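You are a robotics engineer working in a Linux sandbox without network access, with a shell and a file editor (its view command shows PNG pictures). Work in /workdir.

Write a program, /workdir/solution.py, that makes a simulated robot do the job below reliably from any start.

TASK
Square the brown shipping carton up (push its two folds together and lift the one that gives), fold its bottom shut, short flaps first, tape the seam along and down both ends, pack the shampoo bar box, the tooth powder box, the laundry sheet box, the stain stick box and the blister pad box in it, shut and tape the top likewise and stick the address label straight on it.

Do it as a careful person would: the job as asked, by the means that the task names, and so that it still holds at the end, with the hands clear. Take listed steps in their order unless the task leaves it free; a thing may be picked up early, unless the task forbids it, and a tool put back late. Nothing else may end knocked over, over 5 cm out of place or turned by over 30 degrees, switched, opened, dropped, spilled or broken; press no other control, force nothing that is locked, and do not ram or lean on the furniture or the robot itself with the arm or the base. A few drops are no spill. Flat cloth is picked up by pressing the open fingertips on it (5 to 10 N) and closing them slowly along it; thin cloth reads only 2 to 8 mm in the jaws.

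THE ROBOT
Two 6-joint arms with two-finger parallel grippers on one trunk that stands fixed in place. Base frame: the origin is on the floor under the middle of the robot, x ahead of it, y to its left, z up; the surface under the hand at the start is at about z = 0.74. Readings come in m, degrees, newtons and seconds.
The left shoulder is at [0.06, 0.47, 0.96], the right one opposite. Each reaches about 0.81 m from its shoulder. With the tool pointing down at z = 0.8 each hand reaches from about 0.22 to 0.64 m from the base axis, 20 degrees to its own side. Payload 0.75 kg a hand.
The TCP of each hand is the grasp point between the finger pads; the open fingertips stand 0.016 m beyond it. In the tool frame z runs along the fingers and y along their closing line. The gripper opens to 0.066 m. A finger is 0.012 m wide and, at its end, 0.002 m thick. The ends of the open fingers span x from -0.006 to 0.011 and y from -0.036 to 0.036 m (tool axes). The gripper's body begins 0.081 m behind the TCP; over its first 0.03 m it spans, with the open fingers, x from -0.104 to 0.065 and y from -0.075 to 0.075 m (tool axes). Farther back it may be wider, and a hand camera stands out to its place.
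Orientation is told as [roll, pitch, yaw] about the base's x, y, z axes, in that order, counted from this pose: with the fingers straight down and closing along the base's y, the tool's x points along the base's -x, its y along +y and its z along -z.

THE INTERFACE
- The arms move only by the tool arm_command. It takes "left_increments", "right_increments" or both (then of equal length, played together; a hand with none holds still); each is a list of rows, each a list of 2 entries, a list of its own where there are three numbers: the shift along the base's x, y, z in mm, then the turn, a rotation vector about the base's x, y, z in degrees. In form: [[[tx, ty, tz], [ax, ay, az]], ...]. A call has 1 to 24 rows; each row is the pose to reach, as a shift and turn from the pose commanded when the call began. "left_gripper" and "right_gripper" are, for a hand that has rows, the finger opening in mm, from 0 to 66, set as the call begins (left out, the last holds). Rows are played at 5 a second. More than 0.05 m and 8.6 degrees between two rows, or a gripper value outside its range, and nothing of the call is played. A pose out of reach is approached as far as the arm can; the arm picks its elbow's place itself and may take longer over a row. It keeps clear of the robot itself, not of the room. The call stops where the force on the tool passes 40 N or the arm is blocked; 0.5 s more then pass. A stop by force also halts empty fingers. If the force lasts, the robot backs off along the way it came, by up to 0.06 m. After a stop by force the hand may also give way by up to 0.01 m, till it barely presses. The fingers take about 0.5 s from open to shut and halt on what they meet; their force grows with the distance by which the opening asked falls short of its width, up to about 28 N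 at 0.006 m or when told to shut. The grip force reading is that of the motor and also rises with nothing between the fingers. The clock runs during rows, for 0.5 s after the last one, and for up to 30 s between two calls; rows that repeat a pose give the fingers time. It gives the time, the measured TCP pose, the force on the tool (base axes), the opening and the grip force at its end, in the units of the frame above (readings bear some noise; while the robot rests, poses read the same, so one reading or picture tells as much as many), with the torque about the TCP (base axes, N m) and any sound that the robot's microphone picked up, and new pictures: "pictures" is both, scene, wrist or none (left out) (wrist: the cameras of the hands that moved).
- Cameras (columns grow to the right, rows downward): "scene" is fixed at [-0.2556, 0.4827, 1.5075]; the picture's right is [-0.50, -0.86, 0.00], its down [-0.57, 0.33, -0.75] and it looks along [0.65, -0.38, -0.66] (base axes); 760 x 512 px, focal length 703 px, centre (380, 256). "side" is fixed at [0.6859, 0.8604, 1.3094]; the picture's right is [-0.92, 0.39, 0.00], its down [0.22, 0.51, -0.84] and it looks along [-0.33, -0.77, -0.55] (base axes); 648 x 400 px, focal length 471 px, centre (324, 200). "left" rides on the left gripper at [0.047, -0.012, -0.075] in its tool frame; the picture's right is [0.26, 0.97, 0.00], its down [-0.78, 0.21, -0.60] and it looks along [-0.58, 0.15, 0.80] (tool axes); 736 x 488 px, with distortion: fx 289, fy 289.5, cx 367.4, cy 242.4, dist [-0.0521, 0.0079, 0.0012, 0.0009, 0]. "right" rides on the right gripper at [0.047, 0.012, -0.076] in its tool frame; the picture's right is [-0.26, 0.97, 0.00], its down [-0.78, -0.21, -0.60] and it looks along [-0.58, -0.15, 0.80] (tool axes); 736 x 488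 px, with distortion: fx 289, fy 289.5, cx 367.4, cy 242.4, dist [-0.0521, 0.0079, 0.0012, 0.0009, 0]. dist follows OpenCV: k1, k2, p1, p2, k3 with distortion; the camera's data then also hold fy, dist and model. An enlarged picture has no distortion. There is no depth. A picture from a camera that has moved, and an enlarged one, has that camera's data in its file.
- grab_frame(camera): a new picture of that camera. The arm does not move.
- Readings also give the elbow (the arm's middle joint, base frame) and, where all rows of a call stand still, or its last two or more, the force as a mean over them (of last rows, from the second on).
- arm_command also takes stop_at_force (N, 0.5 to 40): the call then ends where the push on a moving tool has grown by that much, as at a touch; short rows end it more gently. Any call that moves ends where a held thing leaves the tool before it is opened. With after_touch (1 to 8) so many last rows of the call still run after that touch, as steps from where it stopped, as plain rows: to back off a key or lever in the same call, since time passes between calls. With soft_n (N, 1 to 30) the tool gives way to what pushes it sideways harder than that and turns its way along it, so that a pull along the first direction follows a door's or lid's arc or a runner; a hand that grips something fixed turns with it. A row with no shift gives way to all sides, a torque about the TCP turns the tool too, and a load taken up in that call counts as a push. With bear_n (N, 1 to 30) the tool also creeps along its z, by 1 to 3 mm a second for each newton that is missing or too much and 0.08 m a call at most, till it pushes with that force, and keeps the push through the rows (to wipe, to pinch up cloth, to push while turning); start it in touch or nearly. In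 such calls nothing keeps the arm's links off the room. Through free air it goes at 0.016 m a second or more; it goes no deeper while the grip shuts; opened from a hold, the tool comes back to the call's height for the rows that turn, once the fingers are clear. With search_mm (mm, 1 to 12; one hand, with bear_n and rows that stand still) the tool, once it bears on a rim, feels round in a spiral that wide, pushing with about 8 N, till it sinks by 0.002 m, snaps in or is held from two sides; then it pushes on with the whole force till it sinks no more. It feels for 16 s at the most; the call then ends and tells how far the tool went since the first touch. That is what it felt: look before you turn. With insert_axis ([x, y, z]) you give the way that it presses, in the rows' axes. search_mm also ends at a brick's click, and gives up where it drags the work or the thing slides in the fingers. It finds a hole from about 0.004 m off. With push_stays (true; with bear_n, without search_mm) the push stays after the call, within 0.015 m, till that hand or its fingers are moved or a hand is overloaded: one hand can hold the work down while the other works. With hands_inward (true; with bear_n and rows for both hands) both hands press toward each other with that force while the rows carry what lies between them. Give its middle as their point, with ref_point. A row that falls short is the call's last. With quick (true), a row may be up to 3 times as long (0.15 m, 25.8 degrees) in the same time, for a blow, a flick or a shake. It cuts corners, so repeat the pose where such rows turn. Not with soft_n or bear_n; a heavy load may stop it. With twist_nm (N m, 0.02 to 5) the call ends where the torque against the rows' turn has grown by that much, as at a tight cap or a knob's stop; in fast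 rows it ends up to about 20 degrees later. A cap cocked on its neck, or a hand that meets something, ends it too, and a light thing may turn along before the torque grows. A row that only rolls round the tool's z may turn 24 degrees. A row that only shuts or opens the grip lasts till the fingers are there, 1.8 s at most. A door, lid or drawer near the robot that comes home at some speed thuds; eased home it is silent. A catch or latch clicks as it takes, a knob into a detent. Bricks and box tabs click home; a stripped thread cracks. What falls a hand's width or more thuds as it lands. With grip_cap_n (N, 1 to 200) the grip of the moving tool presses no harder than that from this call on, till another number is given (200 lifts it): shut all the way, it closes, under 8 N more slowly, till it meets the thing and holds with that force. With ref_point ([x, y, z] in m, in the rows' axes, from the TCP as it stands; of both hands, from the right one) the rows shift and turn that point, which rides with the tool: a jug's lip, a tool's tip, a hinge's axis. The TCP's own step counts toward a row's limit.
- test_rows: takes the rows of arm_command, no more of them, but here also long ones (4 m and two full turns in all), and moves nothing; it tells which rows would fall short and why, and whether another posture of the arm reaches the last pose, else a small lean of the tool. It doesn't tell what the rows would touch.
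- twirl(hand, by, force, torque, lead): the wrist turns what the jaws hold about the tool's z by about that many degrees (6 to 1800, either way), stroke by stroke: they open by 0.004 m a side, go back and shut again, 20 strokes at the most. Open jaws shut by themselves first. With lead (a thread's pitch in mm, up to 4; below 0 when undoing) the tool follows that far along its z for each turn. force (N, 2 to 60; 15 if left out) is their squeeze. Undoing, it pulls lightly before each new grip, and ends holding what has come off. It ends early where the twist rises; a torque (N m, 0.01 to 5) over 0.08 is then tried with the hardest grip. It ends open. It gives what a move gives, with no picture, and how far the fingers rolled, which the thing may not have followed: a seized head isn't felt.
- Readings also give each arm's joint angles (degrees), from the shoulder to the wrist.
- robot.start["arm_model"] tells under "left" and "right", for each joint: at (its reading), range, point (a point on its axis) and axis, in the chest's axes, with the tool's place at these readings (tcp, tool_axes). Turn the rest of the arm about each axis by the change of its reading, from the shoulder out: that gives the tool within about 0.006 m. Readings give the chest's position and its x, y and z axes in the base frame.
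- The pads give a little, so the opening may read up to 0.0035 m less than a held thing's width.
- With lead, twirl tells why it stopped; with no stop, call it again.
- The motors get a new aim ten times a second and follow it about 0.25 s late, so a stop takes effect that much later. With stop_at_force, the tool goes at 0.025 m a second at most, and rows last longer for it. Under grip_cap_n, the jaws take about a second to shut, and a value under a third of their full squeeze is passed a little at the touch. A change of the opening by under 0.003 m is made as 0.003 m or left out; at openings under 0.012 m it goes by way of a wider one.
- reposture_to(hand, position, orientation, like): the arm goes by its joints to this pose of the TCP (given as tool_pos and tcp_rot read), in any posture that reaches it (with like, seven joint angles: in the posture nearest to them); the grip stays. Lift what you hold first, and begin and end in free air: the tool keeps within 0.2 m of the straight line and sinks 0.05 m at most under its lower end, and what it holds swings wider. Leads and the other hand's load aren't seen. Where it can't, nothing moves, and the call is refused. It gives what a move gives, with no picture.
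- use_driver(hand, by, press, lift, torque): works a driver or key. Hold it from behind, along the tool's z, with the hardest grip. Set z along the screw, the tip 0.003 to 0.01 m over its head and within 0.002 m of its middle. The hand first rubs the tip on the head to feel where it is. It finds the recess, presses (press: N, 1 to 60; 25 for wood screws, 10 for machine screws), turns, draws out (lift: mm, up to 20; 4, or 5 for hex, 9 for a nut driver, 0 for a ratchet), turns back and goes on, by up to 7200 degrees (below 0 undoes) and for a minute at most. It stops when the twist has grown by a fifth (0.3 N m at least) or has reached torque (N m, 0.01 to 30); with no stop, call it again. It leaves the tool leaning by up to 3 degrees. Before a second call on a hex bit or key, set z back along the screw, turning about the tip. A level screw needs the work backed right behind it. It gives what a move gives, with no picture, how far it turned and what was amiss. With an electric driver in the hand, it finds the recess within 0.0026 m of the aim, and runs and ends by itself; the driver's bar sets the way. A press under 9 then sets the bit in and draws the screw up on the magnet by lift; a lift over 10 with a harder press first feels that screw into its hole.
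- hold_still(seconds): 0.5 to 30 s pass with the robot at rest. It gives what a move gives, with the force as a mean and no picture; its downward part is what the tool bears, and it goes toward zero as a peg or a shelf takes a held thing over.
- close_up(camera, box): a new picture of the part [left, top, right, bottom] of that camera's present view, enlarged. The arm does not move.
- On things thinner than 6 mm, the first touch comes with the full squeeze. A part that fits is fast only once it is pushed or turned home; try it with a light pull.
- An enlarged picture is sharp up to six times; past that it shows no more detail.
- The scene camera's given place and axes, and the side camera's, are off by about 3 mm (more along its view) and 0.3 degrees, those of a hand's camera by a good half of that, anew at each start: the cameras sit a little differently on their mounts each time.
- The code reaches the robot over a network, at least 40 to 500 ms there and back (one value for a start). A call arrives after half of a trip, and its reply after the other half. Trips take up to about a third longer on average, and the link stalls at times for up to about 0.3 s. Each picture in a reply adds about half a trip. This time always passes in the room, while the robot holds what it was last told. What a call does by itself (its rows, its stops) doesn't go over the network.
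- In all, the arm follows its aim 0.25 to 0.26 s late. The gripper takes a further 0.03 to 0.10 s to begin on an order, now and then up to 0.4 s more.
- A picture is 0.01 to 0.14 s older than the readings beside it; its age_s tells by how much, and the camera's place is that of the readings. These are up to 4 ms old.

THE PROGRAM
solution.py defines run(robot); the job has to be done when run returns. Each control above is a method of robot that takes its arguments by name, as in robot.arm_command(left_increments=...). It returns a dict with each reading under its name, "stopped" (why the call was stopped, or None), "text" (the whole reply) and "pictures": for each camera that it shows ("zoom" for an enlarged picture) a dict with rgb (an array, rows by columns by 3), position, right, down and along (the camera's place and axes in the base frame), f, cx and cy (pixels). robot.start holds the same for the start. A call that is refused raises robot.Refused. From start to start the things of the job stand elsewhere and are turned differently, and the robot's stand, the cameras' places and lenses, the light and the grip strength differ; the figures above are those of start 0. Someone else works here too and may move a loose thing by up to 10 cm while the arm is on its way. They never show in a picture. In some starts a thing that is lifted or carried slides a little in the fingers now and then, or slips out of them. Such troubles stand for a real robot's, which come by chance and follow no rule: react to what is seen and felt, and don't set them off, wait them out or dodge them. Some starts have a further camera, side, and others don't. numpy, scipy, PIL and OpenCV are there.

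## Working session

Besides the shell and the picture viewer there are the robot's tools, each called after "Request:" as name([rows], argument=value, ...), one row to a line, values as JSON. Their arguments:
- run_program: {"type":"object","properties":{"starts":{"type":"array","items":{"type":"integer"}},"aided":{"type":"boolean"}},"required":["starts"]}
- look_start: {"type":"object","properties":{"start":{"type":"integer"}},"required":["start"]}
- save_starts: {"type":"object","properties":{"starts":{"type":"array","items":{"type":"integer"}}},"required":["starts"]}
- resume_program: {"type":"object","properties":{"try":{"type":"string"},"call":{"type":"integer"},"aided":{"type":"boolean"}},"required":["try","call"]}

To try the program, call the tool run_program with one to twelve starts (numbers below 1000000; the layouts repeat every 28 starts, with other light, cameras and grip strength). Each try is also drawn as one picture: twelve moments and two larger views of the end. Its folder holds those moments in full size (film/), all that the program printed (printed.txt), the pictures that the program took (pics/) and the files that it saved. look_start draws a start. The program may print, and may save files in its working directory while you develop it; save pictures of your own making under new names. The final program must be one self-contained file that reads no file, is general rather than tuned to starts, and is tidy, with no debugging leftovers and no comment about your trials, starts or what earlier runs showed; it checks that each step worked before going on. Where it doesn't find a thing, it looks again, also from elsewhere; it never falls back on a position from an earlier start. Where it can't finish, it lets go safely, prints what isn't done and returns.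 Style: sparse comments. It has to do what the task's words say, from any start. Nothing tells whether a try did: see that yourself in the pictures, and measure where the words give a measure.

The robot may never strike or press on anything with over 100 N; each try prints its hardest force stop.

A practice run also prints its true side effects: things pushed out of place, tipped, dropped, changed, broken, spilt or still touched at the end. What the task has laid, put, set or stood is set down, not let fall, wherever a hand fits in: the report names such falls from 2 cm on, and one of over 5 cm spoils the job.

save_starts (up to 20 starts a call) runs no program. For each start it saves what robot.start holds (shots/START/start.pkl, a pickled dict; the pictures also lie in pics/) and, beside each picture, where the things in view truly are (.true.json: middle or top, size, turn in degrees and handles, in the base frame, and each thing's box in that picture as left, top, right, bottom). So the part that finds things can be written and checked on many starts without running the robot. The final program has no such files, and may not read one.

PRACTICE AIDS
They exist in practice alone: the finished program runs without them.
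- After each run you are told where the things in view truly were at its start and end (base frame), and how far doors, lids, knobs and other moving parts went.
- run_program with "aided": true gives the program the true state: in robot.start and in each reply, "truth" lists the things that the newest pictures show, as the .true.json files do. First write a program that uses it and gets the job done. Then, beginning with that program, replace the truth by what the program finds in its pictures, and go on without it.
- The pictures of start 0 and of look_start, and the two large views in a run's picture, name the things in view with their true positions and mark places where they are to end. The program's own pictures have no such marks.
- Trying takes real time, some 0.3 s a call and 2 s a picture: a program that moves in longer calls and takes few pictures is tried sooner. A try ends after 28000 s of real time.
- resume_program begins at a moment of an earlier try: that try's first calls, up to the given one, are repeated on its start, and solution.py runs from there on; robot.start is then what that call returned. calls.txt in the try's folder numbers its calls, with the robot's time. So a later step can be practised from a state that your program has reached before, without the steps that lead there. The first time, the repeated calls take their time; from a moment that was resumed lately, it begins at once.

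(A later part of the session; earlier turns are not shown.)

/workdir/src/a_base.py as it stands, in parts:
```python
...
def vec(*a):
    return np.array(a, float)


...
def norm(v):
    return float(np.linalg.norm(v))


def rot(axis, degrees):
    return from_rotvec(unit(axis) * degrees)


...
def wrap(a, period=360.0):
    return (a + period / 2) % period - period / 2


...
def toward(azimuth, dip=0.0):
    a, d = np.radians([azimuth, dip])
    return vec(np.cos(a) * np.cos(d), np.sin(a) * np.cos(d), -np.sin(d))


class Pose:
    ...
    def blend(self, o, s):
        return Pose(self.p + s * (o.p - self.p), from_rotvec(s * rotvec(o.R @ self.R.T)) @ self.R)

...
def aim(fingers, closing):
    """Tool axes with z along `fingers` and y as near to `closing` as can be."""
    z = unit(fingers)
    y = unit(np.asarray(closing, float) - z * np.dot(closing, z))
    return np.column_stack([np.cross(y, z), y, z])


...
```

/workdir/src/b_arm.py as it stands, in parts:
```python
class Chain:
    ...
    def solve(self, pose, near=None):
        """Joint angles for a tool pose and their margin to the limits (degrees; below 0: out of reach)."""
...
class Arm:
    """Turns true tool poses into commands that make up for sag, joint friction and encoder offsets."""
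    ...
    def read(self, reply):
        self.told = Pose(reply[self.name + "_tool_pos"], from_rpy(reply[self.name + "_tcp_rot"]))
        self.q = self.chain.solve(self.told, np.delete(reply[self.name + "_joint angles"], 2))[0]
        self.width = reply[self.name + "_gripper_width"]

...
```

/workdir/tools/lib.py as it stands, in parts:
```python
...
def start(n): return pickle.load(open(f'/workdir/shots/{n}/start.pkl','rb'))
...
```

View /workdir/view/m.png

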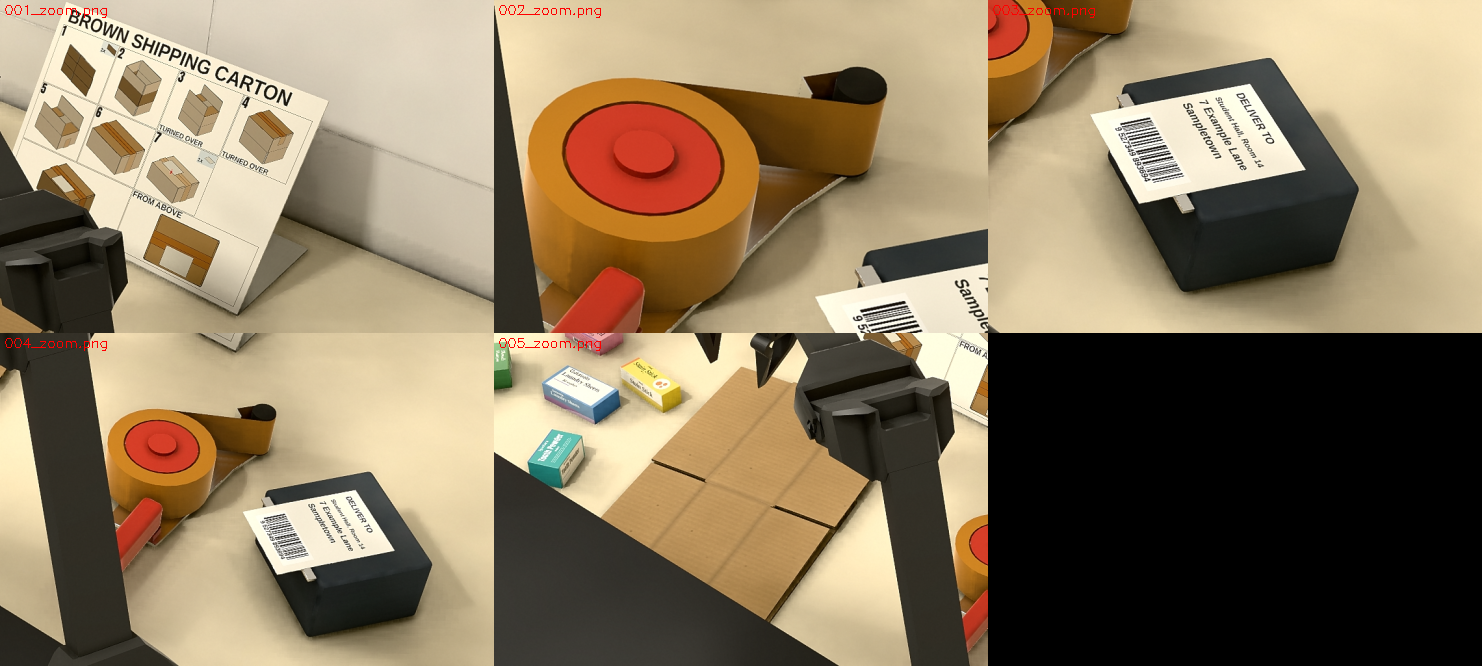

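```bash
cd /workdir; cat > tools/d_gun.py <<'E'
exec(open('/workdir/tools/lib.py').read())
st=start(0); ch=Arm('right',st).chain
ROLLER=vec(0.1415,-0.0505,0)
def grasp(al,flip,gx=-0.065):
    z=vec(np.cos(np.radians(al)),0,-np.sin(np.radians(al)))
    return Pose([gx,-0.019,0],aim(z,-Y if flip else Y))
def gun_at(p,s,lean):
    t=toward(s); R=np.column_stack([-Z,-t,np.cross(Z,t)]); R=rot(np.cross(Z,t),lean)@R
    return Pose(p-R@ROLLER,R)
def path(c,s,top):
    t=toward(s); P=lambda u,z:vec(c[0],c[1],top+z)+u*t
    K=[(P(-.137,-.05),-10),(P(-.137,0),-5),(P(-.12,.012),0),(P(0,.012),25),(P(.12,.012),50),(P(.137,0),55),(P(.137,-.05),60),(P(.137,-.05),30)]
    G=[gun_at(p,s,l) for p,l in K]
    return [a.blend(b,u) for a,b in zip(G,G[1:]) for u in (0,.33,.67)]+[G[-1]]
def run(poses,branch):
    q,m=ch.solve(poses[0])
    if branch: q=q.copy(); q[3]=wrap(q[3]+180); q[5]=wrap(q[5]+180); q[4]*=-1
    Q=[];M=[]
    for P in poses: q,m=ch.solve(P,q); Q.append(q); M.append(min(m,abs(q[4])-5))
    return np.array(Q),min(M)
if __name__=='__main__':
  for al in (45,):
    for flip in (0,1):
        g=grasp(al,flip); print('alpha',al,'flip',flip)
        for x,y,yaw in ((.52,-.24,10),(.46,-.54,12),(.42,-.34,10),(.49,-.17,23)):
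            print('   pick',[ (np.round(r[0][0]).astype(int).tolist(),round(r[1])) for r in (run([Pose([x,y,.769],rot(Z,yaw))@g],b) for b in(0,1))])
        for c in ((.42,0),(.42,-.1),(.36,-.05)):
            out=[]
            for s in range(-180,180,30):
                best=max((min(run([G@g for G in path(c,s,top)],b)[1] for top in(.85,.93)),b) for b in(0,1))
                out.append('%d:%d%s'%(s,best[0],'*'*best[1]) if best[0]>-20 else '')
            print('  ',c,' '.join(out))
E
python3 tools/d_gun.py
```

```text
alpha 45 flip 0
   pick [([34, 30, 128, 40, -26, -20], 21), ([34, 30, 128, -140, 26, 160], 15)]
   pick [([-33, 26, 143, -55, -38, 13], 33), ([-33, 26, 143, 125, 38, -167], 8)]
   pick [([25, 24, 156, 15, -45, 0], 22), ([25, 24, 156, -165, 45, 180], -5)]
   pick [([39, 31, 127, 29, -24, -15], 19), ([39, 31, 127, -151, 24, 165], 10)]
   (0.42, 0)            
   (0.42, -0.1)            
   (0.36, -0.05)            
alpha 45 flip 1
   pick [([34, 30, 128, 40, -26, 160], 15), ([34, 30, 128, -140, 26, -20], 21)]
   pick [([-33, 26, 143, -55, -38, -167], 8), ([-33, 26, 143, 125, 38, 13], 33)]
   pick [([25, 24, 156, 15, -45, 180], -5), ([25, 24, 156, -165, 45, 0], 10)]
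   pick [([39, 31, 127, 29, -24, 165], 10), ([39, 31, 127, -151, 24, -15], 19)]
   (0.42, 0)            150:-4
   (0.42, -0.1)            150:27
   (0.36, -0.05)            150:24
```

```bash
cd /workdir; cat > tools/d_gun2.py <<'E'
__name__='x'; exec(open('/workdir/tools/d_gun.py').read())
for al in (0,30,45,60,90):
  for flip in (0,1):
    g=grasp(al,flip,-0.065 if al>20 else -0.11)
    for top in (.85,.93):
        line=[]
        for c in ((.42,0),(.42,-.08),(.42,-.16),(.35,-.05)):
            ok=[]
            for s in range(0,360,15):
                best=max((run([G@g for G in path(c,s,top)][::2],b)[1],b) for b in(0,1))
                if best[0]>8: ok.append('%d%s'%(s,'*'*best[1]))
            line.append(' '.join(ok))
        print(al,flip,top,' | '.join(line))
E
time python3 tools/d_gun2.py
```

```text
0 0 0.85  |  |  | 
0 0 0.93  |  |  | 
0 1 0.85  |  |  | 
0 1 0.93  |  |  | 
30 0 0.85  |  |  | 
30 0 0.93  |  |  | 
30 1 0.85  | 150 | 135 150 | 150 165
30 1 0.93  |  | 135 | 
45 0 0.85  |  |  | 
45 0 0.93  |  |  | 
45 1 0.85 150 | 150 | 135 150 165 | 150 165
45 1 0.93  | 150 | 135 150 | 150 165
60 0 0.85  | 135* | 120* 150* | 135* 165*
60 0 0.93  |  |  | 
60 1 0.85 150 | 135* | 120* 150* | 135* 165*
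60 1 0.93 150 | 135 150 165 | 120 135 150 165 | 135 150 165
90 0 0.85  |  | 180* | 
90 0 0.93  |  | 180* | 
90 1 0.85 135 150 165 | 120 135 150 165 | 105 120 135 150 165 180 | 135 150 165 180
90 1 0.93 135 150 165 | 120 135 150 165 | 105 120 135 150 165 180 | 120 135 150 165 180
real	0m14.182s
user	0m13.982s
sys	0m0.068s
```

```bash
cd /workdir; cat > tools/d_gun2.py <<'E'
__name__='x'; exec(open('/workdir/tools/d_gun.py').read())
for al,flip,s,c in ((45,0,180,(.4,-.08)),(45,0,150,(.4,-.08)),(45,1,150,(.4,-.08)),(45,1,180,(.4,-.08)),(45,1,210,(.4,-.08)),(90,1,150,(.4,-.08))):
    g=grasp(al,flip); print(al,flip,s)
    P=[G@g for G in path(c,s,.85)]; Q,m=run(P,0)
    for q,p in list(zip(Q,P))[::3]: print('   ',np.round(q),round(norm(p@vec(0,0,-.2)-ch.shoulder),2),np.round(p@vec(0,0,-.2),2))
E
time python3 tools/d_gun2.py
```

```text
45 0 180
    [ 24.  63.  11.  44.  92. 125.] 0.65 [ 0.63 -0.22  1.14]
    [ 25.  57.  11.  42.  92. 126.] 0.64 [ 0.6  -0.22  1.19]
    [ 27.  51.  18.  39.  87. 124.] 0.6 [ 0.55 -0.22  1.21]
    [ 48.  -3. 107.  29.  31. 109.] 0.4 [ 0.28 -0.22  1.19]
    [ 96. -12. 134. -85.  38. 228.] 0.29 [ 0.03 -0.22  1.11]
    [104.  -7. 136. -92.  48. 238.] 0.28 [-0.   -0.22  1.08]
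    [ 108.    7.  139. -104.   56.  257.] 0.27 [-0.02 -0.22  1.  ]
    [ 77. -12. 132. -51.  14. 200.] 0.3 [ 0.12 -0.22  1.12]
45 0 150
    [ 18.  29.  72.  43.  55. 125.] 0.52 [ 0.53 -0.32  1.14]
    [ 21.  23.  70.  36.  56. 131.] 0.53 [ 0.5  -0.3   1.19]
    [ 26.  17.  77.  31.  51. 134.] 0.51 [ 0.46 -0.28  1.21]
    [ 63.   3. 100. -35.  35. 194.] 0.43 [ 0.23 -0.14  1.19]
    [ 96.  23.  87. -68.  67. 222.] 0.48 [ 0.01 -0.02  1.11]
    [100.  30.  83. -71.  71. 224.] 0.49 [-0.02 -0.    1.08]
    [101.  38.  83. -76.  73. 230.] 0.49 [-0.04  0.01  1.  ]
    [ 87.  15.  98. -59.  47. 229.] 0.44 [ 0.08 -0.06  1.12]
45 1 150
    [ 18.  29.  72.  43.  55. -55.] 0.52 [ 0.53 -0.32  1.14]
    [ 21.  23.  70.  36.  56. -49.] 0.53 [ 0.5  -0.3   1.19]
    [ 26.  17.  77.  31.  51. -46.] 0.51 [ 0.46 -0.28  1.21]
    [ 63.   3. 100. -35.  35.  14.] 0.43 [ 0.23 -0.14  1.19]
    [ 96.  23.  87. -68.  67.  42.] 0.48 [ 0.01 -0.02  1.11]
    [100.  30.  83. -71.  71.  44.] 0.49 [-0.02 -0.    1.08]
    [101.  38.  83. -76.  73.  50.] 0.49 [-0.04  0.01  1.  ]
    [ 87.  15.  98. -59.  47.  49.] 0.44 [ 0.08 -0.06  1.12]
45 1 180
    [ 24.  63.  11.  44.  92. -55.] 0.65 [ 0.63 -0.22  1.14]
    [ 25.  57.  11.  42.  92. -54.] 0.64 [ 0.6  -0.22  1.19]
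    [ 27.  51.  18.  39.  87. -56.] 0.6 [ 0.55 -0.22  1.21]
    [ 48.  -3. 107.  29.  31. -71.] 0.4 [ 0.28 -0.22  1.19]
    [ 96. -12. 134. -85.  38.  48.] 0.29 [ 0.03 -0.22  1.11]
    [104.  -7. 136. -92.  48.  58.] 0.28 [-0.   -0.22  1.08]
    [ 108.    7.  139. -104.   56.   77.] 0.27 [-0.02 -0.22  1.  ]
    [ 77. -12. 132. -51.  14.  20.] 0.3 [ 0.12 -0.22  1.12]
45 1 210
    [ 32.  65.  11.  47. 105. -71.] 0.74 [ 0.67 -0.09  1.14]
    [ 32.  60.  11.  47. 105. -71.] 0.73 [ 0.64 -0.1   1.19]
    [ 32.  58.  11.  47. 103. -73.] 0.69 [ 0.6  -0.13  1.21]
    [  34.    4.   99.   51.   61. -116.] 0.44 [ 0.37 -0.26  1.19]
    [  42.  -41.  154.   75.   37. -152.] 0.2 [ 0.15 -0.39  1.11]
    [  47.  -47.  163.   87.   30. -165.] 0.15 [ 0.12 -0.4   1.08]
    [  51.  -29.  176.  139.   41. -225.] 0.08 [ 0.1  -0.41  1.  ]
    [  37.  -22.  140.   64.   47. -135.] 0.26 [ 0.23 -0.34  1.12]
90 1 150
    [ 15.  30. 100. -57. -57.  50.] 0.43 [ 0.48 -0.36  1.  ]
    [ 17.  22. 101. -60. -52.  52.] 0.43 [ 0.46 -0.35  1.05]
    [ 21.  17. 106. -57. -49.  45.] 0.41 [ 0.43 -0.33  1.07]
    [ 52.   4. 126. -12. -41. -16.] 0.33 [ 0.25 -0.22  1.06]
    [ 87.  15. 120.  36. -52. -74.] 0.35 [ 0.08 -0.12  1.02]
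    [ 91.  21. 118.  39. -56. -80.] 0.36 [ 0.05 -0.11  0.99]
    [ 93.  32. 116.  38. -64. -79.] 0.37 [ 0.04 -0.1   0.93]
    [ 80.  17. 125.  25. -55. -45.] 0.33 [ 0.12 -0.15  0.99]
real	0m0.866s
user	0m0.762s
sys	0m0.088s
```

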